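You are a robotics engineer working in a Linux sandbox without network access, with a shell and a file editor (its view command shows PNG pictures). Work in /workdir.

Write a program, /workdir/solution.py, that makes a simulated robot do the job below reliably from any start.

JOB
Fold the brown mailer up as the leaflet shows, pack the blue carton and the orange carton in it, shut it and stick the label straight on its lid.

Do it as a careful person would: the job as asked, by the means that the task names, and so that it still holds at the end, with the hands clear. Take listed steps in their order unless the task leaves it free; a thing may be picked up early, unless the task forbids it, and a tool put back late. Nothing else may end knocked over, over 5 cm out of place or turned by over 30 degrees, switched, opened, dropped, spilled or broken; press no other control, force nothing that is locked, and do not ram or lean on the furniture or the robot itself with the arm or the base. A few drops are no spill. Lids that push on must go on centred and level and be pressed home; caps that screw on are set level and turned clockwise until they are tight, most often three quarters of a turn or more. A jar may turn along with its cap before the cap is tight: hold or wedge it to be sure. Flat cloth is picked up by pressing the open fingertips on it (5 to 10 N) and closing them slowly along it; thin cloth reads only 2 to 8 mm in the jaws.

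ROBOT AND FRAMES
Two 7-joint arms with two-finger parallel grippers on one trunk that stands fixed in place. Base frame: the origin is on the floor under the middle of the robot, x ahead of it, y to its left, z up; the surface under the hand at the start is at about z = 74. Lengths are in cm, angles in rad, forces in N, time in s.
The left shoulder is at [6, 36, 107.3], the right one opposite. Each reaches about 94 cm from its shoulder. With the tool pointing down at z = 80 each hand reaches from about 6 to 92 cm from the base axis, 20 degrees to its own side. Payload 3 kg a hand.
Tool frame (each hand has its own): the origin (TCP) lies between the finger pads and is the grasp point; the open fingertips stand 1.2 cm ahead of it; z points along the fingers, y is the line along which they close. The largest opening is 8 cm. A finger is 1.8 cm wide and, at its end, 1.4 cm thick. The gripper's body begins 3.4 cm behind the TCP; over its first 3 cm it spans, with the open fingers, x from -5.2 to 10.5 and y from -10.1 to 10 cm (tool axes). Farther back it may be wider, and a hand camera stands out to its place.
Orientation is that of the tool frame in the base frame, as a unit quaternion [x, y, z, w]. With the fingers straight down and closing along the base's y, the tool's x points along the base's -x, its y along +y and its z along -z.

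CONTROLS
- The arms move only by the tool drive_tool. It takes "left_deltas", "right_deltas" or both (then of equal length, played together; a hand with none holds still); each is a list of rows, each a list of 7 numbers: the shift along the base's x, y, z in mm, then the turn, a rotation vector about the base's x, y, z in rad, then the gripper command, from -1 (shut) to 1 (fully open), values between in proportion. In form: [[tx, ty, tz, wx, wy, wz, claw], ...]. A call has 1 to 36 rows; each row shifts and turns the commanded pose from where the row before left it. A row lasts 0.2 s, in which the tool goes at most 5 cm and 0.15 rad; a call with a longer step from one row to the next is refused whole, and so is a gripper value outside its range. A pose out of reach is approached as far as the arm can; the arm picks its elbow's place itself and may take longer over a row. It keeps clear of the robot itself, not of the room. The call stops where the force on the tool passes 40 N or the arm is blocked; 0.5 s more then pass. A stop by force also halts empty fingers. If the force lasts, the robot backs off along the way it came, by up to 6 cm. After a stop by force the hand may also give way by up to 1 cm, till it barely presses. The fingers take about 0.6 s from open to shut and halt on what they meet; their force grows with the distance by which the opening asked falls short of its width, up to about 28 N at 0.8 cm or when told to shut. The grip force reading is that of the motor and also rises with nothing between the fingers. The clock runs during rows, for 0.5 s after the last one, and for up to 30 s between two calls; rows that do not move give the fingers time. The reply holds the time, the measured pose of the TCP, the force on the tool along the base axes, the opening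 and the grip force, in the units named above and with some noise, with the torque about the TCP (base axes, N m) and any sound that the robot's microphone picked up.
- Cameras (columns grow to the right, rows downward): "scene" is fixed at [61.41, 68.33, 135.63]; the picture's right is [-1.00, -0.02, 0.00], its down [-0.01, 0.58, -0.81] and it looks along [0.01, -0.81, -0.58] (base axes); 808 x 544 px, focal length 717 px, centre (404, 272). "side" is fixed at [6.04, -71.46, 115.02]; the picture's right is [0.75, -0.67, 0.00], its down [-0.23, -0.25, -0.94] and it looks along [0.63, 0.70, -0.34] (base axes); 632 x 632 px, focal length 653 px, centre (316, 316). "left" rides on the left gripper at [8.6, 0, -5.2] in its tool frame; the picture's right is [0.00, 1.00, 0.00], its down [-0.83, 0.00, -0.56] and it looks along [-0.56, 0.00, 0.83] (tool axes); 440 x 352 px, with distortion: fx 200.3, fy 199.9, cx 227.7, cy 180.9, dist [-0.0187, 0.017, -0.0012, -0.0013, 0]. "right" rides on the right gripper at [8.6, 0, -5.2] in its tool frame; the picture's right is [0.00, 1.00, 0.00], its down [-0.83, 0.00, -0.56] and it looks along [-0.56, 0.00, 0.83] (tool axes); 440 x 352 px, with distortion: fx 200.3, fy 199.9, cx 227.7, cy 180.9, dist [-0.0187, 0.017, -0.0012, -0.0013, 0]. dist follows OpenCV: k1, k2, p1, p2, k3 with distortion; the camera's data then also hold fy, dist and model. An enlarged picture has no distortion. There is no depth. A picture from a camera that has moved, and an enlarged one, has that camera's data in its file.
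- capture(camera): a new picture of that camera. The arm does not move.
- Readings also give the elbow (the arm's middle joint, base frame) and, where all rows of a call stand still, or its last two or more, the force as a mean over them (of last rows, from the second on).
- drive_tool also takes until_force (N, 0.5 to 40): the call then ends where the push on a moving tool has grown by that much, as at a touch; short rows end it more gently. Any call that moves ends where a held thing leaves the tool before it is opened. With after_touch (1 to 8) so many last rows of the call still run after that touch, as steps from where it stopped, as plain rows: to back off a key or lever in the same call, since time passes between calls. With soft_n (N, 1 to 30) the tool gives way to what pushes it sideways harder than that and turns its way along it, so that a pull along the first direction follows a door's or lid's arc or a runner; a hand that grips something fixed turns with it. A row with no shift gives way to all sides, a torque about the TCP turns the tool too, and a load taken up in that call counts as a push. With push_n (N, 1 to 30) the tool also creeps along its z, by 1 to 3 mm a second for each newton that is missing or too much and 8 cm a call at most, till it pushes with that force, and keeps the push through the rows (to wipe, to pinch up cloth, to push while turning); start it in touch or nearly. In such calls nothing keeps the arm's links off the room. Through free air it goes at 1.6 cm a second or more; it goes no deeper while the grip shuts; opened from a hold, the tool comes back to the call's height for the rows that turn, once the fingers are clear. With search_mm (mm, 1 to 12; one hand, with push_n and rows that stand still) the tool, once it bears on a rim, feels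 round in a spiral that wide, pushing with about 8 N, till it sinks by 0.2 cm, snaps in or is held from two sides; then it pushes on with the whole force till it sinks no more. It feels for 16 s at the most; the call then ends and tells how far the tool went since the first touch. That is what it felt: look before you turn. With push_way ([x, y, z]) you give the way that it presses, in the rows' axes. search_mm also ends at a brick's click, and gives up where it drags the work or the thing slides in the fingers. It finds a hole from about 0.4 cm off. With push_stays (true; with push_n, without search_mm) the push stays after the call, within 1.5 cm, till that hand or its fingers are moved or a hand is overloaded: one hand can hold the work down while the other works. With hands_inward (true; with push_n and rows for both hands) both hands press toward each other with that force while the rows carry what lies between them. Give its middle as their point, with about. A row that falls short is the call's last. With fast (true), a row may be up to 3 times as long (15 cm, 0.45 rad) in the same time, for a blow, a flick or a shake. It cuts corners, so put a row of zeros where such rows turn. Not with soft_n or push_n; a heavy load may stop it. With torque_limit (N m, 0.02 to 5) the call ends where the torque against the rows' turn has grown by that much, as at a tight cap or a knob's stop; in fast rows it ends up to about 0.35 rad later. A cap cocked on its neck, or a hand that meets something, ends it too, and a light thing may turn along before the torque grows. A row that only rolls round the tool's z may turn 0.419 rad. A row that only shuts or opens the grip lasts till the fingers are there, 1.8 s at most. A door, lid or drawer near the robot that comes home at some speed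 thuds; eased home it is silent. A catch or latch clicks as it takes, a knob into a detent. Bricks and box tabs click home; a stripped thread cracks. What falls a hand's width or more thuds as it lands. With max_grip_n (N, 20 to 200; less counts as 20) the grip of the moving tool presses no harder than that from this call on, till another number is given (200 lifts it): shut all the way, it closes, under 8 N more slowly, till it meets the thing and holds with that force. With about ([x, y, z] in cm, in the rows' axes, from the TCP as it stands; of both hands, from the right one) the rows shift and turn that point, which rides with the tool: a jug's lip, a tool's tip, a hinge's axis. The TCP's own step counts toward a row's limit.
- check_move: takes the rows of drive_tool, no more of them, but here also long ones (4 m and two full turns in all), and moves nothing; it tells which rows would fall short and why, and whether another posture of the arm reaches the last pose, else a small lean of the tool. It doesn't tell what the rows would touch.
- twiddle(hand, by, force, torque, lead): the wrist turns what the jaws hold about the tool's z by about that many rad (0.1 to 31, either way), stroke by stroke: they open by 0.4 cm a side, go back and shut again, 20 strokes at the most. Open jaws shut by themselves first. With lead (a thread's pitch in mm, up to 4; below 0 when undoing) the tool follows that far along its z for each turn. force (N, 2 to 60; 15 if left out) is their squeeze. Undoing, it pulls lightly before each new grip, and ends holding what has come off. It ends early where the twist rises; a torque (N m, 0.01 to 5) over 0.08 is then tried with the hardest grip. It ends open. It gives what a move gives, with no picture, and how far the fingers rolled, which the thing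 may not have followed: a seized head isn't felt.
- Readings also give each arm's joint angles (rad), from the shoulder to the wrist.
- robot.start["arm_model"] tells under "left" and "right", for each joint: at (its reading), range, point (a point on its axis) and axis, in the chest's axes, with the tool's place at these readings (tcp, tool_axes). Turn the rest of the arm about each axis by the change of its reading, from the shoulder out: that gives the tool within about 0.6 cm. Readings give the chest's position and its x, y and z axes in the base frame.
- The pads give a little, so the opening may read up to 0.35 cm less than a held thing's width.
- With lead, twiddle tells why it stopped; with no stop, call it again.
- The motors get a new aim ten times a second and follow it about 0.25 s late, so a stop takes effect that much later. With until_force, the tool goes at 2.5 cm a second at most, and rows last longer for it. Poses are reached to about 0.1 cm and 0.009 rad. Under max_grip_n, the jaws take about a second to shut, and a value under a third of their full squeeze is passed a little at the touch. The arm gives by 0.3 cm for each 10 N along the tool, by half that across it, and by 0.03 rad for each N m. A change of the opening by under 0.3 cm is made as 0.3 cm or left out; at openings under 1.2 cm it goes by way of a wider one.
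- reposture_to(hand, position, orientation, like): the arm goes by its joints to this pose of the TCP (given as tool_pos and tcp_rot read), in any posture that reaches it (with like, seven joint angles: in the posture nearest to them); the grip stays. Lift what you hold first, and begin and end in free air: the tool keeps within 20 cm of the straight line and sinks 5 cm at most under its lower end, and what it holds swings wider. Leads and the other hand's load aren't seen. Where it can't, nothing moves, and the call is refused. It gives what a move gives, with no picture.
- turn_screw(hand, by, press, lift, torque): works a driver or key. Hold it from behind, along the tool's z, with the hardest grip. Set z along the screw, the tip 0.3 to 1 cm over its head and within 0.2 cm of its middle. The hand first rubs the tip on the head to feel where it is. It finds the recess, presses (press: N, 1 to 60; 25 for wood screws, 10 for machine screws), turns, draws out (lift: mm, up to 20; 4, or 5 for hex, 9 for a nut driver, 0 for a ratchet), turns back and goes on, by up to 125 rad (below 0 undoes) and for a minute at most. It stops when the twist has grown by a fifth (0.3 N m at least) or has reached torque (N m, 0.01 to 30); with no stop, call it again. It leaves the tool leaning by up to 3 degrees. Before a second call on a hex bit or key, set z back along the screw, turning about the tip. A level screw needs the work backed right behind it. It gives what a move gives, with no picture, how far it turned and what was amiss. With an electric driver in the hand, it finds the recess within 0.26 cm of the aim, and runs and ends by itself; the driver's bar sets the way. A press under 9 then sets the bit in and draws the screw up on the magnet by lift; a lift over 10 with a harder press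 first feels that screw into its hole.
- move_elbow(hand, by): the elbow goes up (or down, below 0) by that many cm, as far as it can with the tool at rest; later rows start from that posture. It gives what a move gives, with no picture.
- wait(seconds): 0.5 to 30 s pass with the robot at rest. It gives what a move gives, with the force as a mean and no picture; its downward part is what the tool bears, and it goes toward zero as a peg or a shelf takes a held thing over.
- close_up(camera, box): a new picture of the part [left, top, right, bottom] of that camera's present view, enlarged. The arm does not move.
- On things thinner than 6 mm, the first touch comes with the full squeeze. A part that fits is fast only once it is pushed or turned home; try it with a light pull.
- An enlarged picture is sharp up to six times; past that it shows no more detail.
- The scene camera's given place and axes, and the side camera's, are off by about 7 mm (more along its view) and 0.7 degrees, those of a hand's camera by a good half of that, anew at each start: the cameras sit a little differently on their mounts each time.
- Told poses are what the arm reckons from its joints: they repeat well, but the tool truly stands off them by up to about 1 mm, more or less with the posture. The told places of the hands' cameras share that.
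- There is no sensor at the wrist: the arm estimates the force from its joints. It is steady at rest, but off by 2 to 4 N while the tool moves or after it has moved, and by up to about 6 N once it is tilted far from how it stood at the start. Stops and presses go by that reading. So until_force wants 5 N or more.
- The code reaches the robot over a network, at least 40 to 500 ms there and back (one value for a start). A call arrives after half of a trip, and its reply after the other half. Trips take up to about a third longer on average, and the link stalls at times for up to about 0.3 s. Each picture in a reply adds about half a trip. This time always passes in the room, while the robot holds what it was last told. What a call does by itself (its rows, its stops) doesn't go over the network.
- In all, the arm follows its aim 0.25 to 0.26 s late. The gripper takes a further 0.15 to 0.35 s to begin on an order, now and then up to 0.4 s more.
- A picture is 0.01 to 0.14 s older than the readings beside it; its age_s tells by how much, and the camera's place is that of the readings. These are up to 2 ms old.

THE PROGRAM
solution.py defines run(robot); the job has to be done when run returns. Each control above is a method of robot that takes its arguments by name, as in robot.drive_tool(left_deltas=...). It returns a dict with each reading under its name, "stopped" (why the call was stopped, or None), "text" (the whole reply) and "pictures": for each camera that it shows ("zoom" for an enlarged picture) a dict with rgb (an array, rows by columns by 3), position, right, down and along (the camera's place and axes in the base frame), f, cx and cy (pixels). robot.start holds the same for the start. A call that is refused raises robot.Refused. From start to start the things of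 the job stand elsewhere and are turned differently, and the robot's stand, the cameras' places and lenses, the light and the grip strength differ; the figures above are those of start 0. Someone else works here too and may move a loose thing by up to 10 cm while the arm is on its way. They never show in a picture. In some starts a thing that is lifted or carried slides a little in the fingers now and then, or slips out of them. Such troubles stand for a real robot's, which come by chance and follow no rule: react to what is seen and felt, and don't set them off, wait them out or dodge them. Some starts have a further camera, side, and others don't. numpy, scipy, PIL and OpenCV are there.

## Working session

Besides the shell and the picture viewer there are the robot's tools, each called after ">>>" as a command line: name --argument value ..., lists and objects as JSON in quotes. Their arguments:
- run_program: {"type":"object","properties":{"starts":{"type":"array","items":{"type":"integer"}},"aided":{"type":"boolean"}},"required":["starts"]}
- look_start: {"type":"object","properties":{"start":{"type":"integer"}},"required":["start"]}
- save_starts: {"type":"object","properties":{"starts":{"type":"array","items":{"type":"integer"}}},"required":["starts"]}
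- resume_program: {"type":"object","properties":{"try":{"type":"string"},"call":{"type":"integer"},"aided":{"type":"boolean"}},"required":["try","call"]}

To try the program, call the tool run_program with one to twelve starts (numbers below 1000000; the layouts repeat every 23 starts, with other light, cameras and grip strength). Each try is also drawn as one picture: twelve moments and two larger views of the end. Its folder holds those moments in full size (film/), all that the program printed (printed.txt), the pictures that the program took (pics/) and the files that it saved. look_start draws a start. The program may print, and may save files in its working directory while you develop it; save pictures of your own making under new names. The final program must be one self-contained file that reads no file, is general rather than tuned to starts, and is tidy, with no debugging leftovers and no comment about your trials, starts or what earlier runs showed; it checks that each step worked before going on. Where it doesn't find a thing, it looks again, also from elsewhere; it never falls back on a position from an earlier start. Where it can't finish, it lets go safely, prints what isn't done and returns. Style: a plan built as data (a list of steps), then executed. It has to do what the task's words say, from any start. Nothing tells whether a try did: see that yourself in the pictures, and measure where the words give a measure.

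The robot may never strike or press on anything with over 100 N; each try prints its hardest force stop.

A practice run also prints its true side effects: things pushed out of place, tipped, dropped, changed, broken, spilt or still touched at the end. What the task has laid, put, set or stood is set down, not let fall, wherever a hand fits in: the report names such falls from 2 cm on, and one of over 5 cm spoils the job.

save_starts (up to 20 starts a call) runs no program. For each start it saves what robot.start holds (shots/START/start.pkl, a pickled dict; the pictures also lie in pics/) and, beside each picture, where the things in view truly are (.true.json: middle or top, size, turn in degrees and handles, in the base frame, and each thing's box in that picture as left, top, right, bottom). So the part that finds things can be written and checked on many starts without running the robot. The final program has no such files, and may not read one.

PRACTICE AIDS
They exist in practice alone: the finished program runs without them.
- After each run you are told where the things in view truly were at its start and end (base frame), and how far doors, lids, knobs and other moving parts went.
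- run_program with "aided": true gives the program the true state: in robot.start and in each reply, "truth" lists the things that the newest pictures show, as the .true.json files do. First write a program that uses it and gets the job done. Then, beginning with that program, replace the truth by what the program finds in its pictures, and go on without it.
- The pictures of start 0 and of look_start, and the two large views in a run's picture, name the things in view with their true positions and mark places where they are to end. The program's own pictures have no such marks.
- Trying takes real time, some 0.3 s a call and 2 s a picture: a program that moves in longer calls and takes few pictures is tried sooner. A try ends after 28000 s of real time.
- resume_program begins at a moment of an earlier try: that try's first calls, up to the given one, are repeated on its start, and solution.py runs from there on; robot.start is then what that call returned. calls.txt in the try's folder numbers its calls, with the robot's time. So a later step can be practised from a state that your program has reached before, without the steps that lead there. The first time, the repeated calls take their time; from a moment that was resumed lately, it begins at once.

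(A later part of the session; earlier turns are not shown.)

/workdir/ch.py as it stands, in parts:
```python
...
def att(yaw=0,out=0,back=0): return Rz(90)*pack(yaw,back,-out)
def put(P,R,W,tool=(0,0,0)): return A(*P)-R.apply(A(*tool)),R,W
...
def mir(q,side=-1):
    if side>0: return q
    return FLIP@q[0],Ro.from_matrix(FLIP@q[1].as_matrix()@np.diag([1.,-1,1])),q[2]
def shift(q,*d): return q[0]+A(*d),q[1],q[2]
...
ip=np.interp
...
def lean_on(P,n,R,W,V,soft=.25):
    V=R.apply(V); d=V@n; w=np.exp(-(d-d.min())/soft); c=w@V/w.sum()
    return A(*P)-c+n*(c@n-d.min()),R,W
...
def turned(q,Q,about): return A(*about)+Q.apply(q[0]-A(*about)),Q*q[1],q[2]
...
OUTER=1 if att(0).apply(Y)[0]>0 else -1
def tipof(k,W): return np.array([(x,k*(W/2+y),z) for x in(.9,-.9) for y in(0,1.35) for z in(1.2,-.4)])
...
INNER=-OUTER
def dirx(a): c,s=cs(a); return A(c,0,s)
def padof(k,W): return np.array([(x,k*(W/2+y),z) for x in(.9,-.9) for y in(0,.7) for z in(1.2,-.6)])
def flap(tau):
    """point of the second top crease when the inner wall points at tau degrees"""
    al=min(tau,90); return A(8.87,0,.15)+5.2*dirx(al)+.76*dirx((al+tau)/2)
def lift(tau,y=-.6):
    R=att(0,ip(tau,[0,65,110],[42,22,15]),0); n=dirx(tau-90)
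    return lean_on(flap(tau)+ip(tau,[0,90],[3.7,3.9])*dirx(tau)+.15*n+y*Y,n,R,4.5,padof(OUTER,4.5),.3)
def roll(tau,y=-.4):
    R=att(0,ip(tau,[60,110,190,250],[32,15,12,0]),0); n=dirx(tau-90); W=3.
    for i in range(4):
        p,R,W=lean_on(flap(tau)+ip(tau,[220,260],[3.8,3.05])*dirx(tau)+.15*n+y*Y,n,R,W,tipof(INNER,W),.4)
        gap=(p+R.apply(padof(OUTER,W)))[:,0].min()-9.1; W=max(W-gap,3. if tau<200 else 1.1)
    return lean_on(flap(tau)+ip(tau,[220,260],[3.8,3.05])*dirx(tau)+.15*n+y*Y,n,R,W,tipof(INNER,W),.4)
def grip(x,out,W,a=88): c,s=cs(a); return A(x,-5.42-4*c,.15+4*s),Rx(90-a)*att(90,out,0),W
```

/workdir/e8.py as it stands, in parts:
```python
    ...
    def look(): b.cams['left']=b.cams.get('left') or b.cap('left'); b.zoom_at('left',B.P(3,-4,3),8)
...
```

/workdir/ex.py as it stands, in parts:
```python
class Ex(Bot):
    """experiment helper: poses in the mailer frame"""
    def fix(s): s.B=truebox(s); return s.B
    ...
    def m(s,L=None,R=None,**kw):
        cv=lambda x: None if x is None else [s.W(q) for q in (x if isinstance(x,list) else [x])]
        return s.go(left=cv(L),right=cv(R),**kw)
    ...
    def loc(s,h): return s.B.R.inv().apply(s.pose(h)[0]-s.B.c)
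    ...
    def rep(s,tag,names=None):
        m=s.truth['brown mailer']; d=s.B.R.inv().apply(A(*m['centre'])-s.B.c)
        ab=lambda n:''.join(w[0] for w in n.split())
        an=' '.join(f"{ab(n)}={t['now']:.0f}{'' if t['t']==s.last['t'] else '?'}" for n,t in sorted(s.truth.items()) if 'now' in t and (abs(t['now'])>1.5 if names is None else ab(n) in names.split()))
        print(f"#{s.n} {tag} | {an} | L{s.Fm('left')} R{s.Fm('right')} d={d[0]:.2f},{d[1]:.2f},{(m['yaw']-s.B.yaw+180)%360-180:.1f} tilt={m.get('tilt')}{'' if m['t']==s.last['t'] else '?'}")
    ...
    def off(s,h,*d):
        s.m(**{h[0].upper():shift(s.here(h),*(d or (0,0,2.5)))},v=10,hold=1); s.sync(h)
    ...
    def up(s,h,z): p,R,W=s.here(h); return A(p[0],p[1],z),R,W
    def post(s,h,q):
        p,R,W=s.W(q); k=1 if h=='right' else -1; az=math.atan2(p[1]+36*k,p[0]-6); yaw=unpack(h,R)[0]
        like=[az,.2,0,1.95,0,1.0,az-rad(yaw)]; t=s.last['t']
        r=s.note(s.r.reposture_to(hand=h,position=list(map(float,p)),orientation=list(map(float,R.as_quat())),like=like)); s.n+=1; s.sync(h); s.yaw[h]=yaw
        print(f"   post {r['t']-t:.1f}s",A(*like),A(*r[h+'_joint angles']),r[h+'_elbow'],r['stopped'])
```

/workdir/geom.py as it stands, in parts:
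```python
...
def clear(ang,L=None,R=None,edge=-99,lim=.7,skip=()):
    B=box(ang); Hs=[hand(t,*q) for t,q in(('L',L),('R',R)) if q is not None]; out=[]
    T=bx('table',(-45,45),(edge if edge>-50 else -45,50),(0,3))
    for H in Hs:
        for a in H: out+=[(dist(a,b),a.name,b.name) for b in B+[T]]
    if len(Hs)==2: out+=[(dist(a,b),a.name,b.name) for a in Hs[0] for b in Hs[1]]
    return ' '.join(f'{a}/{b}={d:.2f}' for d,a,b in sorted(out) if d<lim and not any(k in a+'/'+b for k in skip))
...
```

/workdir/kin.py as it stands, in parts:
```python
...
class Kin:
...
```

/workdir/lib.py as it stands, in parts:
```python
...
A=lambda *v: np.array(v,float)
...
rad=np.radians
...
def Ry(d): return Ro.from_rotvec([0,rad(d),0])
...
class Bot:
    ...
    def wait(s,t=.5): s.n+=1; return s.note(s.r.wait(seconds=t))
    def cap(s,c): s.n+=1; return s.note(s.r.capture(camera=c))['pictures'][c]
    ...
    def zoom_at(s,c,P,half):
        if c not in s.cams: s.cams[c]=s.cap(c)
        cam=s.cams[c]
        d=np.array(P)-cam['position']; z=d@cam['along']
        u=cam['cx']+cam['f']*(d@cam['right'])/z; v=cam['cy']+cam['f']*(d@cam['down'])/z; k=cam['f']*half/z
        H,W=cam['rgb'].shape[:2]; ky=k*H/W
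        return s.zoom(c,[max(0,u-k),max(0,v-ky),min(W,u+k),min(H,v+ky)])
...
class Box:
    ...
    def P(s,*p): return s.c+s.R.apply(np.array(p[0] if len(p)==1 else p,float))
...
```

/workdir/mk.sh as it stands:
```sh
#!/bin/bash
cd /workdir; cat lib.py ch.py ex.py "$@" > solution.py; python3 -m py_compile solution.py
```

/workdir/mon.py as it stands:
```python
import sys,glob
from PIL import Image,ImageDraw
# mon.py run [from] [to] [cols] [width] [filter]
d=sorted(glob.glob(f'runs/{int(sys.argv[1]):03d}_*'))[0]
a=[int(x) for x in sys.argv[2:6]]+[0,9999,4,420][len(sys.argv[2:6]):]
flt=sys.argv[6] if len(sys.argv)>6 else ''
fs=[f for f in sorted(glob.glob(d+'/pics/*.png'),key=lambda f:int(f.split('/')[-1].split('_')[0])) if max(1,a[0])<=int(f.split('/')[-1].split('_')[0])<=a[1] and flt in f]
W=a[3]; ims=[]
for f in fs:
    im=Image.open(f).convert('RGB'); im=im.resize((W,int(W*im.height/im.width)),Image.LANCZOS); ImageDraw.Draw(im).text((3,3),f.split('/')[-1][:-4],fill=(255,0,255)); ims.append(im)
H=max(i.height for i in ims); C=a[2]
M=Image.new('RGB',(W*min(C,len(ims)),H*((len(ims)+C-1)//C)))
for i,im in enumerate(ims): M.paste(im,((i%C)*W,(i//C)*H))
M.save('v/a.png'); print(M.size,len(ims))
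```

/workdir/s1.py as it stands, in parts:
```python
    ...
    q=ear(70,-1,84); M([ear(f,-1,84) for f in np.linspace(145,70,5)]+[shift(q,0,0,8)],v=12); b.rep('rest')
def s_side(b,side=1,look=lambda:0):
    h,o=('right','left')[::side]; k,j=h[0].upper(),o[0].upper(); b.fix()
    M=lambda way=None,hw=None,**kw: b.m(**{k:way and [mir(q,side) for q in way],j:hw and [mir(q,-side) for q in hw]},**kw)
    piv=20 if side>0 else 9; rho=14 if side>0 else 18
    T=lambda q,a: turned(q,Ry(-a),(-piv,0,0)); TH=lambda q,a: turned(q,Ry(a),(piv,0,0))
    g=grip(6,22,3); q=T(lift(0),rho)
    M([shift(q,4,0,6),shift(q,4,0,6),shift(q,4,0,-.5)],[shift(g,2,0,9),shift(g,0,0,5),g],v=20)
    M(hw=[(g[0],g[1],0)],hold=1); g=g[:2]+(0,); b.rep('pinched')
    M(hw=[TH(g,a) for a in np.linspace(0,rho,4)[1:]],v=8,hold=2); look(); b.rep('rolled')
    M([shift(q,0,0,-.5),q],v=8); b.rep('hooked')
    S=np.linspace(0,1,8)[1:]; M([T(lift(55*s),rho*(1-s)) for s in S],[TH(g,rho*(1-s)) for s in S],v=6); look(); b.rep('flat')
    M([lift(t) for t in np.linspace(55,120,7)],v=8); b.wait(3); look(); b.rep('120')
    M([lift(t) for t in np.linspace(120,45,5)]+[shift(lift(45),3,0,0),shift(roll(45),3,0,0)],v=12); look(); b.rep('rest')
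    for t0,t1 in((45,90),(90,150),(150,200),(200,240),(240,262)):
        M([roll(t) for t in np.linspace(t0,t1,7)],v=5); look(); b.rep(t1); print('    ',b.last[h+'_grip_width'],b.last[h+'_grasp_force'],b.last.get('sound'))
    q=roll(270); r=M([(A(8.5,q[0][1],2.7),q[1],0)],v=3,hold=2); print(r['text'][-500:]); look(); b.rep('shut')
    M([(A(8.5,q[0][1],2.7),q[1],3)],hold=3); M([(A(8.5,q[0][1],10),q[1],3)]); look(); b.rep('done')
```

```bash
cd /workdir; tail -5 runs/044_start2/calls.txt; cat > e20.py <<'E'
def run(robot):
    b=Ex(robot); b.cap('side'); b.fix(); b.rep('start'); print([b.last[h+'_joint angles'] for h in('left','right')],b.last['left_elbow'])
    b.off('right',0,0,6); b.post('left',(A(-14,-5,18),att(-90,-15),0)); b.m(R=(A(24,-1,18),att(0,20),8)); b.cap('scene'); b.rep('ears')
    s_side(b,1,lambda:b.zoom_at('scene',b.B.P(8,0,5),14))
E
./mk.sh s1.py e20.py; python3 -c "
from kin import *
print(Kin('left').rng.round(2).tolist(),Kin('right').rng.round(2).tolist())"
```

```text
79 201.1 s drive_tool
80 207.0 s wait
81 209.6 s drive_tool
82 211.0 s drive_tool
83 212.9 s drive_tool
[[-2.86, 2.86], [-1.73, 1.73], [-2.86, 2.86], [0.1, 3.04], [-2.86, 2.86], [-0.58, 3.12], [-3.65, 2.08]] [[-2.86, 2.86], [-1.73, 1.73], [-2.86, 2.86], [0.1, 3.04], [-2.86, 2.86], [-0.58, 3.12], [-3.65, 2.08]]
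```

>>> resume_program --try "044_start2" --call 81 --aided true

```text
start 2: the program ran to its end; ended at 267 s after 33 calls; force stops 0; side effects: pk mailer front is still touched; picture: runs/045_start2/film.png
truly, at the start (base frame, cm): brown mailer middle [58.9, -1.4, 74.1], turned -84.0 degrees; blue carton middle [77.7, -18.1, 75.1], turned 65.0 degrees; brown mailer inside top [59.3, -1.3, 74.3], turned -84.0 degrees; orange carton middle [58.6, -36.2, 75.1], turned 85.0 degrees; label middle [63.8, 31.1, 81.5], turned -115.0 degrees; brown mailer right front ear middle [52.2, -13.0, 74.1], turned to -0.0 degrees (shut 90.0, open 0.0); brown mailer right inner wall middle [60.7, -18.7, 74.1], turned to 0.0 degrees (shut 90.0, open 0.0); brown mailer right wall top middle [60.4, -15.8, 74.1], turned to 0.0 degrees (shut 90.0, open 0.0); brown mailer right outer wall middle [60.1, -12.8, 74.1], turned to -0.0 degrees (shut 90.0, open 0.0); label feeder middle [67.9, 29.1, 77.7], turned -115.0 degrees; brown mailer front wall middle [50.9, -2.2, 74.1], turned to 0.0 degrees (shut 90.0, open 0.0); brown mailer right back ear middle [67.9, -11.3, 74.1], turned to 0.0 degrees (shut 90.0, open 0.0); brown mailer left inner wall middle [57.0, 15.9, 74.1], turned to 0.0 degrees (shut 90.0, open 0.0); brown mailer back wall middle [66.9, -0.5, 74.1], turned to -0.0 degrees (shut 90.0, open 0.0); brown mailer left wall top middle [57.3, 13.0, 74.1], turned to 0.0 degrees (shut 90.0, open 0.0); brown mailer left back ear middle [65.6, 10.3, 74.1], turned to 0.0 degrees (shut 90.0, open 0.0)
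truly, at the end (base frame, cm): brown mailer middle [49.4, -3.7, 74.2], turned -88.0 degrees; blue carton middle [77.7, -18.1, 75.1], turned 65.0 degrees; brown mailer inside top [49.8, -3.7, 74.3], turned -88.0 degrees; orange carton middle [58.6, -36.2, 75.1], turned 85.0 degrees; label middle [63.8, 31.1, 81.5], turned -115.0 degrees; brown mailer right inner wall middle [49.8, -13.9, 80.5], turned to 65.1 degrees (shut 90.0, open 0.0); brown mailer left front ear middle [45.9, 4.8, 76.9], turned to 84.4 degrees (shut 90.0, open 0.0); brown mailer front wall middle [43.9, -4.0, 76.9], turned to 87.3 degrees (shut 90.0, open 0.0); brown mailer right wall top middle [49.9, -15.9, 78.7], turned to 27.5 degrees (shut 90.0, open 0.0); brown mailer right front ear middle [46.6, -12.5, 76.8], turned to 86.8 degrees (shut 90.0, open 0.0); brown mailer right outer wall middle [49.8, -14.2, 76.3], turned to 51.6 degrees (shut 90.0, open 0.0); brown mailer right back ear middle [53.6, -12.3, 77.2], turned to 84.1 degrees (shut 90.0, open 0.0); brown mailer left outer wall middle [49.0, 7.7, 74.2], turned to 0.8 degrees (shut 90.0, open 0.0); brown mailer right lid wing middle [58.0, -13.0, 84.4], turned to 10.4 degrees (shut 90.0, open 0.0); brown mailer left back ear middle [53.0, 5.1, 77.3], turned to 85.2 degrees (shut 90.0, open 0.0); brown mailer left wall top middle [48.9, 10.7, 74.3], turned to 1.3 degrees (shut 90.0, open 0.0)
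truly, parts that move: brown mailer right front ear turns from 90 (shut) to 0 (open) degrees: -0 at the start, -7.4 to 149.6 on the way, 86.8 at the end; brown mailer right inner wall turns from 90 (shut) to 0 (open) degrees: 0 at the start, -9 to 113 on the way, 65.1 at the end; brown mailer right wall top turns from 90 (shut) to 0 (open) degrees: 0 at the start, -1.7 to 52.7 on the way, 27.5 at the end; brown mailer right outer wall turns from 90 (shut) to 0 (open) degrees: -0 at the start, -0 to 90.5 on the way, 51.6 at the end; brown mailer front wall turns from 90 (shut) to 0 (open) degrees: 0 at the start, 0 to 92.4 on the way, 87.3 at the end; brown mailer right back ear turns from 90 (shut) to 0 (open) degrees: 0 at the start, 0 to 98.3 on the way, 84.1 at the end; brown mailer left inner wall turns from 90 (shut) to 0 (open) degrees: 0 at the start, 0 to 1.7 on the way, 1.4 at the end; brown mailer back wall turns from 90 (shut) to 0 (open) degrees: -0 at the start, -0 to 73.2 on the way, 73.2 at the end
 L[-0.2  1.4 -0.3] R[-0.8 -0.2  0.1] d=1.68,-0.31,-5.0 tilt=0
#7 pinched | bw=70 fw=87 lbe=85 lfe=84 rbe=84 rfe=86 rlw=10? | L[-0.9  1.3  0.1] R[ 0.5 -0.8  1.6] d=-0.20,0.01,0.0 tilt=0
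#10 rolled | bw=70? fw=80 lbe=85 lfe=84 liw=2 low=5 lwt=2 rbe=84 rfe=86 rlw=10? | L[-0.3  0.7  0.1] R[ 0.2 -1.4  1.4] d=-0.60,0.02,0.0 tilt=16
#11 hooked | bw=70? fw=80 lbe=85 lfe=84 liw=2 low=5 lwt=2 rbe=84 rfe=86 rlw=10? row=3 | L[-0.3  1.3 -0.1] R[-0.  -1.3 -2.2] d=-0.60,0.02,0.0 tilt=16
#13 flat | bw=70? fw=87 lbe=85 lfe=84 liw=2? rbe=84 rfe=86 riw=6 rlw=10 row=47 rwt=7 | L[-2.2  1.6 -0.1] R[ 1.6 -0.3  0.3] d=-0.10,0.10,1.0 tilt=1
#16 120 | bw=70? fw=88 lbe=85 lfe=84 liw=2? rbe=91 rfe=90 riw=12 rlw=10 row=90 rwt=14 | L[-3.2  0.4 -0.3] R[ 2.8 -1.4  1.7] d=-0.10,0.00,0.0 tilt=1
#18 rest | bw=70 fw=88 lbe=85 lfe=84 rbe=91? rfe=87 rlw=10? row=30 rwt=-2 | L[-1.8  0.7 -0.4] R[-1.4  0.5  1.2] d=-0.10,0.00,0.0 tilt=1
#20 90 | bw=70? fw=87 lbe=85 lfe=84 rbe=90 rfe=90 riw=-9 rlw=10 row=90 rwt=6 | L[-1.6  1.8  0.6] R[ 1.3 -0.1 -0.1] d=-0.20,0.01,0.0 tilt=0
     2.98 0.1 None
#22 150 | bw=70? fw=88 lbe=85 lfe=84 rbe=94 rfe=90 riw=25 rlw=10 row=90 rwt=33 | L[-2.7  1.2 -0.3] R[ 3.8 -1.6  2. ] d=-0.30,0.11,1.0 tilt=0
     2.94 0.0 None
#24 200 | bw=70 fw=88 lbe=85 lfe=84 rbe=98 rfe=90 riw=58 rlw=10 row=90 rwt=52 | L[-1.8  1.5 -1.2] R[ 0.5 -0.6  5.2] d=-0.30,0.11,1.0 tilt=0
     4.44 0.0 None
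#26 240 | bw=71 fw=87 lbe=85 lfe=84 rbe=89 rfe=89 riw=105 rlw=10? row=89 rwt=35 | L[ 0.1  2.8 -2.6] R[-4.9 -3.9 16.4] d=-0.20,0.11,0.0 tilt=0
     3.04 6.8 None
#28 262 | bw=71 fw=87 lbe=85 lfe=84 rbe=89 rfe=89 riw=112 rlw=10? row=89 rwt=34 | L[ 3.   3.9 -2.2] R[-13.9  -7.4  25.6] d=-0.20,0.11,0.0 tilt=0
     2.74 18.8 None
.26, -11.6, 77.96]
right_tcp_rot: [-0.022, 1.0, 0.011, 0.006]
right_ft_force: [-7.4, 14.5, 28.5]
right_mean force: [-7.69, 14.92, 29.34]
right_moment: [0.4, -0.06, 0.0]
right_grip_width: 2.48
right_grasp_force: 18.5
right_joint angles: [0.62, 0.438, -0.086, 2.391, 0.178, 0.297, 0.33]
right_elbow: [23.4, -24.5, 132.41]
right joints allow a turn about the tool's z of: [2.443, -4.887]
chest position: [-0.04, 0.03, 107.29]
chest axes: [[1.0, 0.0, 0.0005], [0.0, 1.0, -0.0003], [-0.0005, 0.0003, 1.0]]
#30 shut | bw=72 fw=87 lbe=85 lfe=84 rbe=89 rfe=90 riw=113 rlw=10? row=90 rwt=38 | L[ 4.4  4.2 -2.5] R[-15.2  -7.2  29.3] d=-0.10,0.10,0.0 tilt=0
#33 done | bw=73? fw=87 lbe=85 lfe=84 rbe=84 rfe=87 riw=65 rlw=10 row=52 rwt=28 | L[-1.   1.2  0.1] R[ 0.6 -0.6 -0.1] d=-0.20,0.01,0.0 tilt=0
```

```bash
cd /workdir; head -c 900 runs/045_start2/printed.txt; python3 mon.py 45 100 200 4 400 zoom
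```

```text
#1 start | lbe=86 lfe=85 rbe=84 rfe=87 | L[-1.  -0.5 -0.1] R[-1.4 -3.1 15. ] d=0.00,0.00,0.0 tilt=0
[[-0.239, 0.628, 0.96, 2.08, 2.464, -0.511, -1.888], [-0.106, 0.531, 0.44, 2.407, 0.599, 0.225, -1.991]] [29.38, 34.69, 130.1]
   post 6.0s [-0.59  0.2   0.    1.95  0.    1.    0.85] [-1.17  1.05  1.59  2.57 -1.22  0.89 -0.13] [24.2, 57.99, 123.09] None
#5 ears | bw=71? fw=80? lbe=85 lfe=84 rbe=84 rfe=86 rlw=10 | L[-0.2  1.4 -0.3] R[-0.8 -0.2  0.1] d=1.68,-0.31,-5.0 tilt=0
#7 pinched | bw=70 fw=87 lbe=85 lfe=84 rbe=84 rfe=86 rlw=10? | L[-0.9  1.3  0.1] R[ 0.5 -0.8  1.6] d=-0.20,0.01,0.0 tilt=0
#10 rolled | bw=70? fw=80 lbe=85 lfe=84 liw=2 low=5 lwt=2 rbe=84 rfe=86 rlw=10? | L[-0.3  0.7  0.1] R[ 0.2 -1.4  1.4] d=-0.60,0.02,0.0 tilt=16
#11 hooked | bw=70? fw=80 lbe=85 lfe=84 liw=2 low=5 lwt=2 rbe=84 rfe=86 rlw=10? row=3 | L[-0.3  1.3 -0.1] R[-0.  -1.3 -2.2] d=-0.60,0.02,0.0 tilt=16
#13 flat(1600, 807) 11
```

View /workdir/v/a.png

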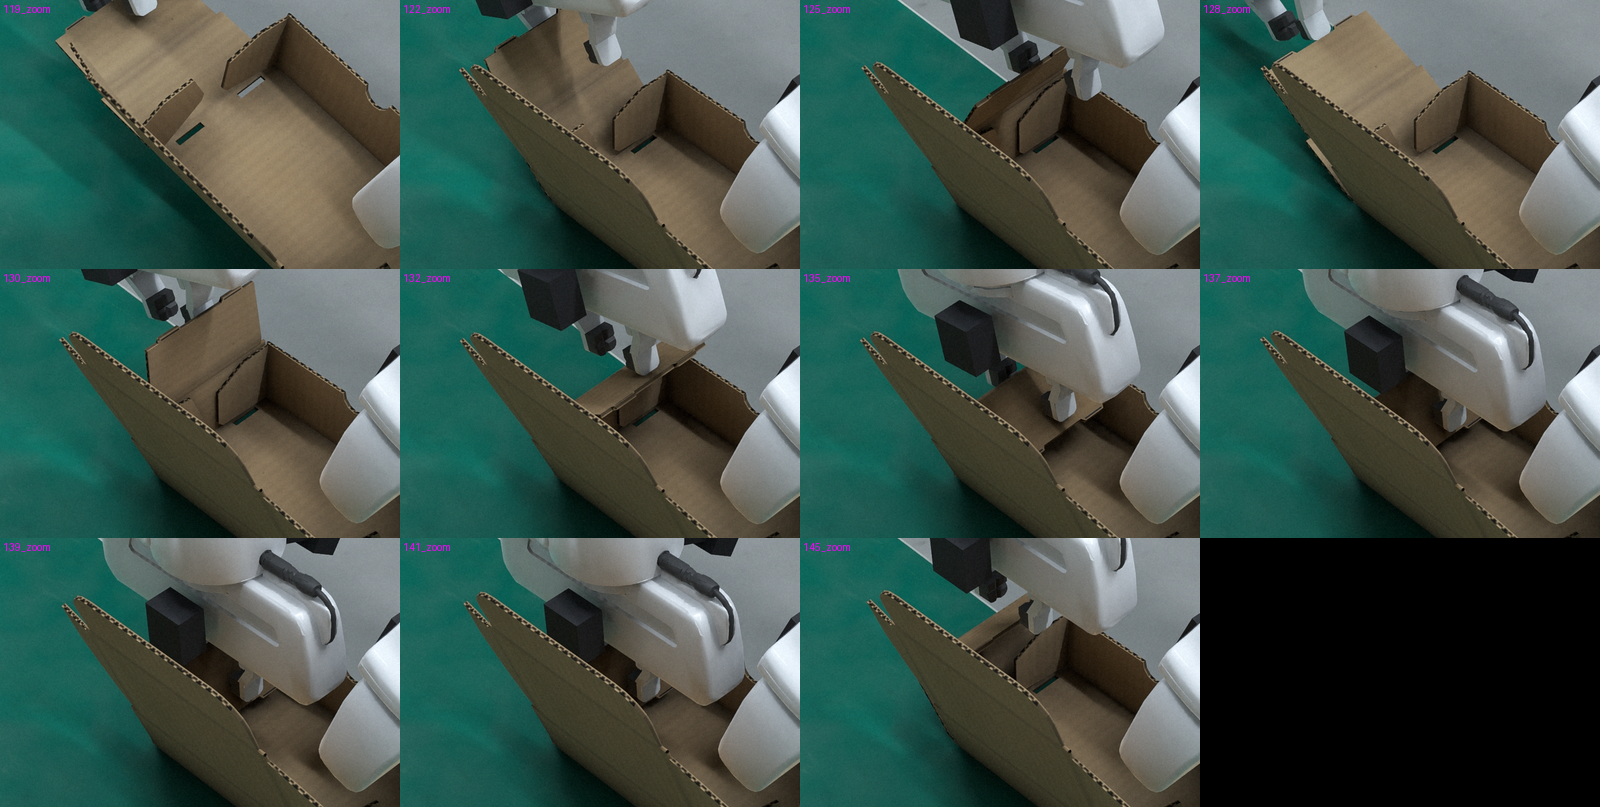

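```bash
cd /workdir
python3 - <<'E'
s=open('ex.py').read()
s=s.replace("like=[az,.2,0,1.95,0,1.0,az-rad(yaw)]","like=[k*az,.2,0,1.95,0,1.0,k*(az-rad(yaw))]")
open('ex.py','w').write(s)
E
cat > e20.py <<'E'
def run(robot):
    b=Ex(robot); b.cap('scene'); b.fix(); b.g['left']=0; b.rep('start'); look=lambda:b.zoom_at('scene',b.B.P(8,0,5),10)
    q=put((8.9,1.5,4.2),att(0,0,-15),0,(0,0,1.2))
    b.m(R=[b.up('right',13),shift(q,0,0,7),shift(q,0,0,2)],v=15); b.m(R=shift(q,0,0,-1),v=1.5,until_force=6); print(b.loc('right')); b.cap('side'); b.rep('pressed'); b.wait(6); b.rep('dwell')
    b.m(R=shift(q,0,0,7),v=5); b.rep('free'); b.wait(3); b.rep('later')
    b.m(R=[shift(roll(45),3,0,8),shift(roll(25),3,0,-1),roll(25)]+[roll(t) for t in np.linspace(25,150,12)],v=10); b.rep('150')
    for t0,t1 in((150,200),(200,240),(240,262)):
        b.m(R=[roll(t) for t in np.linspace(t0,t1,7)],v=5); b.rep(t1); print('    ',b.last['right_grip_width'],b.last['right_grasp_force'])
    q=roll(270); r=b.m(R=[(A(8.5,q[0][1],2.7),q[1],0)],v=3,hold=2); print(r['text'][:300]); look(); b.rep('shut')
    b.m(R=[(A(8.5,q[0][1],2.7),q[1],3)],hold=3); b.m(R=[(A(8.5,q[0][1],10),q[1],3)]); look(); b.rep('done')
E
./mk.sh s1.py e20.py
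```

```text
(no output)
```

>>> resume_program --try "045_start2" --call 99 --aided true

```text
start 2: the program ran to its end; ended at 284 s after 17 calls; force stops 1, the hardest at 40 N; side effects: pk mailer front is still touched; picture: runs/046_start2/film.png
truly, at the start (base frame, cm): brown mailer middle [58.9, -1.4, 74.1], turned -84.0 degrees; blue carton middle [77.7, -18.1, 75.1], turned 65.0 degrees; brown mailer inside top [59.3, -1.3, 74.3], turned -84.0 degrees; orange carton middle [58.6, -36.2, 75.1], turned 85.0 degrees; label middle [63.8, 31.1, 81.5], turned -115.0 degrees; brown mailer right front ear middle [52.2, -13.0, 74.1], turned to -0.0 degrees (shut 90.0, open 0.0); brown mailer right inner wall middle [60.7, -18.7, 74.1], turned to 0.0 degrees (shut 90.0, open 0.0); brown mailer right wall top middle [60.4, -15.8, 74.1], turned to 0.0 degrees (shut 90.0, open 0.0); brown mailer right outer wall middle [60.1, -12.8, 74.1], turned to -0.0 degrees (shut 90.0, open 0.0); label feeder middle [67.9, 29.1, 77.7], turned -115.0 degrees; brown mailer front wall middle [50.9, -2.2, 74.1], turned to 0.0 degrees (shut 90.0, open 0.0); brown mailer right back ear middle [67.9, -11.3, 74.1], turned to 0.0 degrees (shut 90.0, open 0.0); brown mailer left inner wall middle [57.0, 15.9, 74.1], turned to 0.0 degrees (shut 90.0, open 0.0); brown mailer back wall middle [66.9, -0.5, 74.1], turned to -0.0 degrees (shut 90.0, open 0.0); brown mailer left wall top middle [57.3, 13.0, 74.1], turned to 0.0 degrees (shut 90.0, open 0.0); brown mailer left back ear middle [65.6, 10.3, 74.1], turned to 0.0 degrees (shut 90.0, open 0.0)
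truly, at the end (base frame, cm): brown mailer middle [49.4, -3.7, 74.2], turned -88.0 degrees; blue carton middle [77.7, -18.1, 75.1], turned 65.0 degrees; brown mailer inside top [49.8, -3.7, 74.4], turned -88.0 degrees; orange carton middle [58.6, -36.2, 75.1], turned 85.0 degrees; label middle [63.8, 31.1, 81.5], turned -115.0 degrees; brown mailer right inner wall middle [49.8, -13.7, 80.5], turned to 65.2 degrees (shut 90.0, open 0.0); brown mailer left front ear middle [45.9, 4.9, 76.8], turned to 84.4 degrees (shut 90.0, open 0.0); brown mailer front wall middle [43.9, -3.9, 76.9], turned to 87.3 degrees (shut 90.0, open 0.0); brown mailer right wall top middle [49.9, -15.9, 78.7], turned to 29.8 degrees (shut 90.0, open 0.0); brown mailer right front ear middle [46.6, -12.4, 76.9], turned to 86.8 degrees (shut 90.0, open 0.0); brown mailer right outer wall middle [49.8, -14.2, 76.3], turned to 51.6 degrees (shut 90.0, open 0.0); brown mailer right back ear middle [53.6, -12.3, 77.2], turned to 84.1 degrees (shut 90.0, open 0.0); brown mailer right lid wing middle [57.7, -13.0, 84.5], turned to 10.4 degrees (shut 90.0, open 0.0); brown mailer left outer wall middle [49.0, 7.8, 74.2], turned to 0.8 degrees (shut 90.0, open 0.0); brown mailer left back ear middle [52.9, 5.1, 77.2], turned to 85.2 degrees (shut 90.0, open 0.0); brown mailer left wall top middle [48.9, 10.8, 74.3], turned to 1.2 degrees (shut 90.0, open 0.0)
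truly, parts that move: brown mailer right front ear turns from 90 (shut) to 0 (open) degrees: -0 at the start, -0 to 97.7 on the way, 86.8 at the end; brown mailer right inner wall turns from 90 (shut) to 0 (open) degrees: 0 at the start, -1.3 to 113.3 on the way, 65.2 at the end; brown mailer right wall top turns from 90 (shut) to 0 (open) degrees: 0 at the start, -1.7 to 54.7 on the way, 29.8 at the end; brown mailer right outer wall turns from 90 (shut) to 0 (open) degrees: -0 at the start, -0 to 90.7 on the way, 51.6 at the end; brown mailer front wall turns from 90 (shut) to 0 (open) degrees: 0 at the start, 0 to 87.6 on the way, 87.3 at the end; brown mailer right back ear turns from 90 (shut) to 0 (open) degrees: 0 at the start, 0 to 99.5 on the way, 84.1 at the end; brown mailer left inner wall turns from 90 (shut) to 0 (open) degrees: 0 at the start, 0 to 1.7 on the way, 1.3 at the end; brown mailer back wall turns from 90 (shut) to 0 (open) degrees: -0 at the start, -0 to 75.2 on the way, 75.2 at the end
#1 start | bw=70 fw=88 lbe=85 lfe=84 rfe=87 row=30 rwt=-2 | L[-1.9  0.7 -0.4] R[-1.2  0.8  0.9] d=0.00,0.00,0.0 tilt=1
  STOP 248.7 stopped in row 6 (right hand): the force on the tool changed by as much as was asked; the commanded pose now lies on the row's line, as far along as the tool got []
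[8.85 1.12 6.17]
#4 pressed | bw=72 fw=87 lbe=85 lfe=84 rbe=84 rfe=87 rlw=10 row=39 rwt=-2 | L[-0.5  0.8 -0.1] R[ 1.1 -1.4  1.1] d=-0.10,0.00,0.0 tilt=0
#5 dwell | bw=72 fw=87 lbe=85 lfe=84 rbe=84 rfe=87 rlw=10 row=39 rwt=-2 | L[-0.7  0.5 -0. ] R[ 1.  -1.2  1. ] d=-0.10,0.00,0.0 tilt=0
#6 free | bw=72? fw=87 lbe=85 lfe=84 rbe=84 rfe=87 rlw=10 row=39 rwt=-2 | L[-1.   0.9 -0.2] R[ 0.9 -1.5 -0.7] d=-0.10,0.00,0.0 tilt=0
#7 later | bw=72? fw=87 lbe=85 lfe=84 rbe=84 rfe=87 rlw=10 row=39 rwt=-2 | L[-0.9  0.9 -0.2] R[ 1.1 -1.5 -0.8] d=-0.10,0.00,0.0 tilt=0
  STOP 265.8 stopped in row 15 (right hand): the force on the tool passed its limit at 40 N (the readings are from after the stop); the commanded pose is now the measured one []
#8 150 | bw=72 fw=87 lbe=85 lfe=84 rbe=84? rfe=87 rlw=10? row=39 rwt=-2 | L[-1.5  1.   2.3] R[-1.4 -1.7  5.4] d=-0.10,0.00,0.0 tilt=0
#9 200 | bw=72 fw=88 lbe=85 lfe=84 rbe=100 rfe=98 riw=55 rlw=10 row=91 rwt=55 | L[-0.8  1.  -1.8] R[ 0.3 -1.4  5.6] d=-0.10,0.10,1.0 tilt=0
     4.39 0.0
#10 240 | bw=72 fw=88 lbe=85 lfe=84 rbe=89 rfe=89 riw=102 rlw=10? row=89 rwt=40 | L[-0.2  2.  -2.6] R[-0.3 -2.7 15.8] d=-0.10,0.10,0.0 tilt=0
     3.03 4.2
#11 262 | bw=73 fw=87 lbe=85 lfe=84 rbe=89 rfe=89 riw=112 rlw=10? row=89 rwt=37 | L[ 1.8  1.9 -2.2] R[-9.7 -3.8 21.1] d=-0.10,0.10,0.0 tilt=0
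     2.64 17.7
t: 278.7
left_tool_pos: [43.65, 1.83, 78.08]
left_tcp_rot: [0.683, 0.705, -0.118, 0.151]
left_ft_force: [2.4, -2.6, -2.2]
left_mean force: [2.39, -2.35, -2.2]
left_moment: [0.08, 0.12, -0.02]
left_grip_width: 0.29
left_grasp_force: 20.1
left_joint angles: [-0.677, 1.199, 1.108, 2.321, -1.677, 0.607,
#14 shut | bw=74 fw=87 lbe=85 lfe=84 rbe=89 rfe=89 riw=113 rlw=10? row=90 rwt=42 | L[ 2.4  2.3 -2.2] R[-11.7  -5.7  24.6] d=-0.10,0.10,0.0 tilt=0
#17 done | bw=75? fw=87 lbe=85 lfe=84 rbe=84 rfe=87 riw=65 rlw=10 row=52 rwt=30 | L[-0.3  1.1 -0.1] R[ 0.2 -1.2 -1.2] d=-0.10,0.00,0.0 tilt=0
```

```bash
cd /workdir; cat > e20.py <<'E'
def run(robot):
    b=Ex(robot); b.cap('scene'); b.fix(); b.g['left']=0; b.rep('start'); look=lambda:b.zoom_at('scene',b.B.P(8,0,5),10)
    R=att(0,0,0); q=(A(4.5,14.5,18.7),R,0)
    b.m(R=[b.up('right',20),(A(18,14.5,24),R,0),shift(q,0,0,5),q],v=20); b.m(R=shift(q,0,-9.5,0),v=6); b.cap('scene'); b.rep('pressed'); b.wait(6); b.rep('dwell')
    b.m(R=shift(q,0,-2,0),v=4); b.rep('free'); b.wait(3); b.rep('later')
    b.m(R=[shift(q,14,0,3),shift(lift(30),5,0,8),shift(lift(30),3,0,0),lift(30),lift(45),lift(60),lift(75),lift(90),lift(105),lift(120),lift(90),lift(60),shift(lift(60),2,0,3),shift(roll(55),2,0,3),roll(55)],v=14); b.rep('rest')
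    b.m(R=[roll(t) for t in np.linspace(55,150,10)],v=10); b.rep('150')
    for t0,t1 in((150,200),(200,240),(240,262)):
        b.m(R=[roll(t) for t in np.linspace(t0,t1,7)],v=5); b.rep(t1); print('    ',b.last['right_grip_width'],b.last['right_grasp_force'])
    q=roll(270); r=b.m(R=[(A(8.5,q[0][1],2.7),q[1],0)],v=3,hold=2); print([l for l in r['text'].split('\n') if 'sound' in l or 'click' in l],list(r)); look(); b.rep('shut')
    b.m(R=[(A(8.5,q[0][1],2.7),q[1],3)],hold=3); b.m(R=[(A(8.5,q[0][1],10),q[1],3)]); look(); b.rep('done')
E
./mk.sh s1.py e20.py
```

```text
(no output)
```

>>> resume_program --try "045_start2" --call 99 --aided true

```text
start 2: the program ran to its end; ended at 286 s after 18 calls; force stops 5, the hardest at 61 N; side effects: pk mailer front is still touched; pk mailer right inner is still touched; picture: runs/047_start2/film.png
truly, at the start (base frame, cm): brown mailer middle [58.9, -1.4, 74.1], turned -84.0 degrees; blue carton middle [77.7, -18.1, 75.1], turned 65.0 degrees; brown mailer inside top [59.3, -1.3, 74.3], turned -84.0 degrees; orange carton middle [58.6, -36.2, 75.1], turned 85.0 degrees; label middle [63.8, 31.1, 81.5], turned -115.0 degrees; brown mailer right front ear middle [52.2, -13.0, 74.1], turned to -0.0 degrees (shut 90.0, open 0.0); brown mailer right inner wall middle [60.7, -18.7, 74.1], turned to 0.0 degrees (shut 90.0, open 0.0); brown mailer right wall top middle [60.4, -15.8, 74.1], turned to 0.0 degrees (shut 90.0, open 0.0); brown mailer right outer wall middle [60.1, -12.8, 74.1], turned to -0.0 degrees (shut 90.0, open 0.0); label feeder middle [67.9, 29.1, 77.7], turned -115.0 degrees; brown mailer front wall middle [50.9, -2.2, 74.1], turned to 0.0 degrees (shut 90.0, open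 0.0); brown mailer right back ear middle [67.9, -11.3, 74.1], turned to 0.0 degrees (shut 90.0, open 0.0); brown mailer left inner wall middle [57.0, 15.9, 74.1], turned to 0.0 degrees (shut 90.0, open 0.0); brown mailer back wall middle [66.9, -0.5, 74.1], turned to -0.0 degrees (shut 90.0, open 0.0); brown mailer left wall top middle [57.3, 13.0, 74.1], turned to 0.0 degrees (shut 90.0, open 0.0); brown mailer left back ear middle [65.6, 10.3, 74.1], turned to 0.0 degrees (shut 90.0, open 0.0)
truly, at the end (base frame, cm): brown mailer middle [49.4, -3.8, 74.2], turned -88.0 degrees; blue carton middle [77.7, -18.1, 75.1], turned 65.0 degrees; brown mailer inside top [49.8, -3.8, 74.3], turned -88.0 degrees; orange carton middle [58.6, -36.2, 75.1], turned 85.0 degrees; label middle [63.8, 31.1, 81.5], turned -115.0 degrees; brown mailer right inner wall middle [49.7, -11.4, 81.2], turned to 24.9 degrees (shut 90.0, open 0.0); brown mailer left front ear middle [45.9, 4.8, 76.8], turned to 84.4 degrees (shut 90.0, open 0.0); brown mailer right wall top middle [49.8, -13.8, 79.6], turned to 49.6 degrees (shut 90.0, open 0.0); brown mailer front wall middle [43.9, -4.0, 76.8], turned to 87.7 degrees (shut 90.0, open 0.0); brown mailer right outer wall middle [49.8, -13.3, 76.7], turned to 74.9 degrees (shut 90.0, open 0.0); brown mailer right front ear middle [46.6, -12.5, 76.8], turned to 87.8 degrees (shut 90.0, open 0.0); brown mailer right back ear middle [53.5, -12.3, 77.1], turned to 85.0 degrees (shut 90.0, open 0.0); brown mailer right lid wing middle [57.2, -13.1, 84.6], turned to 10.4 degrees (shut 90.0, open 0.0); brown mailer left outer wall middle [49.0, 7.7, 74.3], turned to 0.7 degrees (shut 90.0, open 0.0); brown mailer left back ear middle [52.8,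 5.1, 77.2], turned to 85.2 degrees (shut 90.0, open 0.0); brown mailer left wall top middle [48.8, 10.7, 74.3], turned to 1.2 degrees (shut 90.0, open 0.0)
truly, parts that move: brown mailer right front ear turns from 90 (shut) to 0 (open) degrees: -0 at the start, -0 to 89.5 on the way, 87.8 at the end; brown mailer right inner wall turns from 90 (shut) to 0 (open) degrees: 0 at the start, -1.3 to 46.8 on the way, 24.9 at the end; brown mailer right wall top turns from 90 (shut) to 0 (open) degrees: 0 at the start, -1.7 to 74.6 on the way, 49.6 at the end; brown mailer right outer wall turns from 90 (shut) to 0 (open) degrees: -0 at the start, -0 to 89.9 on the way, 74.9 at the end; brown mailer front wall turns from 90 (shut) to 0 (open) degrees: 0 at the start, 0 to 90.1 on the way, 87.7 at the end; brown mailer right back ear turns from 90 (shut) to 0 (open) degrees: 0 at the start, 0 to 99.5 on the way, 85 at the end; brown mailer left inner wall turns from 90 (shut) to 0 (open) degrees: 0 at the start, 0 to 1.4 on the way, 1.3 at the end; brown mailer back wall turns from 90 (shut) to 0 (open) degrees: -0 at the start, -0 to 91.2 on the way, 77.3 at the end
er | bw=79 fw=88 lbe=85 lfe=84 rfe=87 rlw=10 row=30? rwt=-2? | L[-0.5  1.2 -0.3] R[-0.1 -2.   0.7] d=0.00,0.00,0.0 tilt=1
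#8 rest | bw=79? fw=88 lbe=85 lfe=84 rbe=84 rfe=87 riw=41 rlw=10 row=15 rwt=32 | L[-2.9 -0.3 -0.6] R[ 3.7 -0.1  4.5] d=-0.20,0.01,1.0 tilt=0
#9 150 | bw=79? fw=87 lbe=85 lfe=84 rbe=84 rfe=88 riw=47 rlw=10 row=74 rwt=35 | L[-0.8  0.5 -1.2] R[ 0.8 -0.2  2.8] d=-0.10,0.00,0.0 tilt=0
  STOP 276.8 stopped in row 7 (right hand): the force on the tool passed its limit at 46 N (the readings are from after the stop); the commanded pose is now the measured one []
#10 200 | bw=75 fw=88 lbe=85 lfe=84 rbe=84 rfe=88 riw=27 rlw=10 row=74 rwt=72 | L[-3.1 -0.2  0.2] R[ 1.5 -1.1  6. ] d=-0.10,0.00,0.0 tilt=0
     4.35 0.6
  STOP 278.2 stopped in row 3 (right hand): the force on the tool passed its limit at 52 N (the readings are from after the stop); the commanded pose is now the measured one []
#11 240 | bw=75 fw=88 lbe=85 lfe=84 rbe=84 rfe=88 riw=26 rlw=10 row=72 rwt=74 | L[-2.1  0.7 -0.4] R[ 2.9 -2.7  6.8] d=-0.10,0.00,0.0 tilt=0
     4.35 0.2
  STOP 279.6 stopped in row 3 (right hand): the force on the tool passed its limit at 61 N (the readings are from after the stop); the commanded pose is now the measured one []
#12 262 | bw=75 fw=88 lbe=85 lfe=84 rbe=92 rfe=88 riw=25 rlw=10 row=79 rwt=73 | L[-0.5  0.9 -1. ] R[ 0.5 -2.   9.2] d=-0.10,0.00,0.0 tilt=0
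     2.87 0.8
  STOP 281.3 stopped in row 5 (right hand): the force on the tool passed its limit at 46 N (the readings are from after the stop); the commanded pose is now the measured one []
[] ['stopped', 'text', 't', 'left_tool_pos', 'left_tcp_rot', 'left_ft_force', 'left_moment', 'left_grip_width', 'left_grasp_force', 'left_joint angles', 'left_elbow', 'right_tool_pos', 'right_tcp_rot', 'right_ft_force', 'right_moment', 'right_grip_width', 'right_grasp_force', 'right_joint angles', 'right_elbow', "right joints allow a turn about the tool's z of", 'chest position', 'chest axes', 'stops so far', 'stopped in row 5 (right hand)', 'truth', 'pictures']
#15 shut | bw=77 fw=88 lbe=85 lfe=84 rbe=100 rfe=90 riw=23 rlw=10 row=90 rwt=72 | L[-2.3  2.2 -0.1] R[ 0.9 -1.8  8.6] d=-0.10,0.00,0.0 tilt=0
  STOP 283.6 stopped in row 2 (right hand): the force on the tool passed its limit at 60 N (the readings are from after the stop); the commanded pose is now the measured one []
#18 done | bw=77? fw=88 lbe=85 lfe=84 rbe=85 rfe=88 riw=25 rlw=10 row=75 rwt=50 | L[-1.5 -0.   0.9] R[-0.3 -0.6 -1.6] d=0.00,0.00,0.0 tilt=0
```

```bash
cd /workdir; grep -E "over|rest|up" runs/040_start2/printed.txt; python3 - <<'E'
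s=open('ch.py').read()
a=s.index('def lift(tau'); b=s.index('def grip(')
s=s[:a]+'''def lift(tau,y=-.6):
    R=att(0,ip(tau,[0,65,110,180],[42,22,18,20]),0); n=dirx(tau-90); W=ip(tau,[30,90],[4.5,2.2])
    return lean_on(flap(tau)+ip(tau,[0,90,130,180],[3.7,3.8,3.6,3.1])*dirx(tau)+.15*n+y*Y,n,R,W,padof(OUTER,W),.3)
def roll(tau,y=-.4):
    R=att(0,ip(tau,[80,120,190,250],[22,14,12,0]),0); n=dirx(tau-90); W=3.; C=flap(tau)+ip(tau,[220,260],[3.7,3.05])*dirx(tau)+.15*n+y*Y
    for i in range(5):
        p,R,W=lean_on(C,n,R,W,tipof(INNER,W),.4)
        gap=(p+R.apply(padof(OUTER,W)))[:,0].min()-ip(tau,[185,220],[9.8,9.1]); W=max(W-gap,4.6 if tau<190 else 1.1)
    return lean_on(C,n,R,W,tipof(INNER,W),.4)
'''+s[b:]
open('ch.py','w').write(s)
s=open('s1.py').read()
s=s[:s.index('def s_side')]+'''def s_upright(b,side=1):
    k='R' if side>0 else 'L'; q=(A(4.5,14.5,18.7),att(0),0); M=lambda way,**kw: b.m(**{k:[mir(q,side) for q in way]},**kw)
    M([shift(q,12,0,5),shift(q,0,0,5),q],v=22); M([shift(q,0,-9.5,0)],v=8); M([shift(q,0,-2,0),shift(q,12,0,3)],v=10); b.rep('upright')
def s_side(b,side=1,look=lambda:0,upright=True):
    h,o=('right','left')[::side]; k,j=h[0].upper(),o[0].upper(); b.fix()
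    M=lambda way=None,hw=None,**kw: b.m(**{k:way and [mir(q,side) for q in way],j:hw and [mir(q,-side) for q in hw]},**kw)
    piv=20 if side>0 else 9; rho=14 if side>0 else 18
    T=lambda q,a: turned(q,Ry(-a),(-piv,0,0)); TH=lambda q,a: turned(q,Ry(a),(piv,0,0))
    g=grip(6,24,3); q=T(lift(0),rho)
    M(None,[shift(g,2,0,9),shift(g,0,0,5),g],v=20)
    M(hw=[(g[0],g[1],0)],hold=1); g=g[:2]+(0,); b.rep('pinched')
    if upright: s_upright(b,side)
    M([shift(q,4,0,6),shift(q,4,0,-.5)],v=20)
    M(hw=[TH(g,a) for a in np.linspace(0,rho,4)[1:]],v=8,hold=2); b.rep('rolled')
    M([shift(q,0,0,-.5),q],v=8)
    S=np.linspace(0,1,8)[1:]; M([T(lift(55*s),rho*(1-s)) for s in S],[TH(g,rho*(1-s)) for s in S],v=6); b.rep('flat')
    M([lift(t) for t in np.linspace(55,190,13)],v=7); b.wait(2); look(); b.rep('190')
    q=lift(100); M([lift(t) for t in np.linspace(190,100,6)]+[shift(q,2,0,3.5)],v=12); look(); b.rep('rest')
    q=roll(80); M([shift(q,2,0,4),shift(q,2,0,-1),shift(q,-2,0,-.5)]+[roll(t) for t in np.linspace(115,150,4)],v=12); b.rep('150')
    for t0,t1 in((150,200),(200,240),(240,262)):
        M([roll(t) for t in np.linspace(t0,t1,7)],v=5); b.rep(t1); print('    ',b.last[h+'_grip_width'],b.last[h+'_grasp_force'])
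    q=roll(270); r=M([(A(8.5,q[0][1],2.7),q[1],0)],v=3,hold=2); print([l for l in r['text'].split('\\n') if 'sound' in l or 'click' in l]); look(); b.rep('shut')
    M([(A(8.5,q[0][1],2.7),q[1],3)],hold=3); M([(A(8.5,q[0][1],10),q[1],3)]); look(); b.rep('done')
'''
open('s1.py','w').write(s)
E
cat > t1.py <<'E'
exec(open('lib.py').read()); exec(open('ch.py').read()); from geom import clear,draw,save
L=mir(grip(6,24,.3)); sk=('Ltip+/fw','Ltip-/fw','Lshin+/','Lshin-/fw','Lroot+/','Lroot-/fw'); B=dict(fw=88,bw=80,rlw=11,rfe=90,rbe=88,lfe=90,lbe=88); ims=[]
def ang(t): al=min(t,90); return dict(B,row=al,rwt=(t-al)/2,riw=(t-al)/2)
for t in (20,45,70,90,120,150,170,190): print(t,lift(t)[0],clear(ang(t),L,lift(t),-8,skip=sk,lim=.9))
for rest in(dict(B,row=45,rwt=22,riw=22),dict(B,row=54,rwt=32,riw=32)):
  for q in (lift(100),shift(lift(100),2,0,3.5),shift(roll(80),2,0,4),shift(roll(80),2,0,-1),shift(roll(80),-2,0,-.5)): print(q[0],clear(rest,L,q,-8,skip=sk,lim=.9))
for t in (115,150,180,200,220,240,262): print(t,roll(t)[0],round(roll(t)[2],2),clear(ang(t),L,roll(t),-8,skip=sk,lim=.7))
E
python3 t1.py
```

```text
#25 up | bw=84 fw=84 lfe=-7 l=8 rfe=-7 rlw=11 | L[-3.   0.4 16.4] R[-1.   1.8  1.8] d=-0.22,-0.18,1.0 tilt=0
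#27 rest | bw=41 fw=84 lfe=-7 rfe=-7 rlw=6 | L[-2.8  0.4 16.4] R[-0.9 -0.   1.5] d=-0.22,-0.18,1.0 tilt=0
#34 over | bw=41? fw=84? lbe=-3 lfe=-7 low=2 rbe=-2 rfe=-7 rlw=23 | L[-2.2 -2.9 16.4] R[-0.4  4.5  1.7] d=-0.15,-0.49,0.0 tilt=4
#37 rest | bw=78 fw=84 lfe=-7 rfe=-7? rlw=11 | L[-2.1 -2.6 16.3] R[-1.5 -0.1  0.6] d=-0.14,-0.39,0.0 tilt=0
20 [15.84 -0.6   4.15] Rtip-/riw=0.00 Rroot-/riw=0.29 Rshin-/riw=0.41
45 [14.   -0.6   7.48] Rtip-/riw=0.00 Rshin-/riw=0.67 Rroot-/riw=0.70
70 [11.12 -0.6  10.14] Rtip-/riw=0.00 Rshin-/riw=0.75
90 [ 8.39 -0.6  11.24] Rtip-/riw=-0.00
120 [ 6.27 -0.6  10.87] Rtip-/riw=-0.00 Rtip+/riw=0.50
150 [ 4.74 -0.6   9.47] Rtip-/riw=-0.00 Rtip+/riw=0.36
170 [ 4.24 -0.6   8.32] Rtip-/riw=-0.11 Rtip+/riw=0.54
190 [ 4.06 -0.6   7.22] Rtip-/riw=-0.13
[ 7.66 -0.6  11.27] 
[ 9.66 -0.6  14.77] 
[16.45 -0.4  12.92] 
[16.45 -0.4   7.92] Rtip+/riw=-0.12 Rshin+/riw=0.09
[12.45 -0.4   8.42] 
[ 7.66 -0.6  11.27] Rtip-/riw=-0.40
[ 9.66 -0.6  14.77] 
[16.45 -0.4  12.92] 
[16.45 -0.4   7.92] 
[12.45 -0.4   8.42] Rtip+/riw=-0.21 Rshin+/riw=0.20
115 [11.13 -0.4   9.7 ] 4.6 Rtip+/riw=-0.00
150 [ 8.89 -0.4   8.5 ] 4.6 Rtip+/riw=-0.00
180 [ 7.68 -0.4   6.69] 4.85 Rtip+/riw=0.00
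200 [ 7.39 -0.4   5.49] 4.7 Rtip+/riw=-0.00 Rtip-/row=0.48 Rtip-/rbe=0.63 Rtip-/rwt=0.65
220 [ 7.3 -0.4  4.4] 3.86 Rtip+/riw=-0.00 Rtip-/row=0.08 Rtip-/rbe=0.32 Rtip-/rfe=0.40 Rtip-/rwt=0.55
240 [ 7.71 -0.4   3.71] 2.86 Rtip+/riw=0.00 Rtip-/row=0.08 Rtip-/rbe=0.24 Rtip-/rfe=0.40
262 [ 8.28 -0.4   3.04] 1.64 Rtip+/riw=0.00 Rtip-/row=0.08 Rtip-/rbe=0.23 Rtip-/rfe=0.40
```

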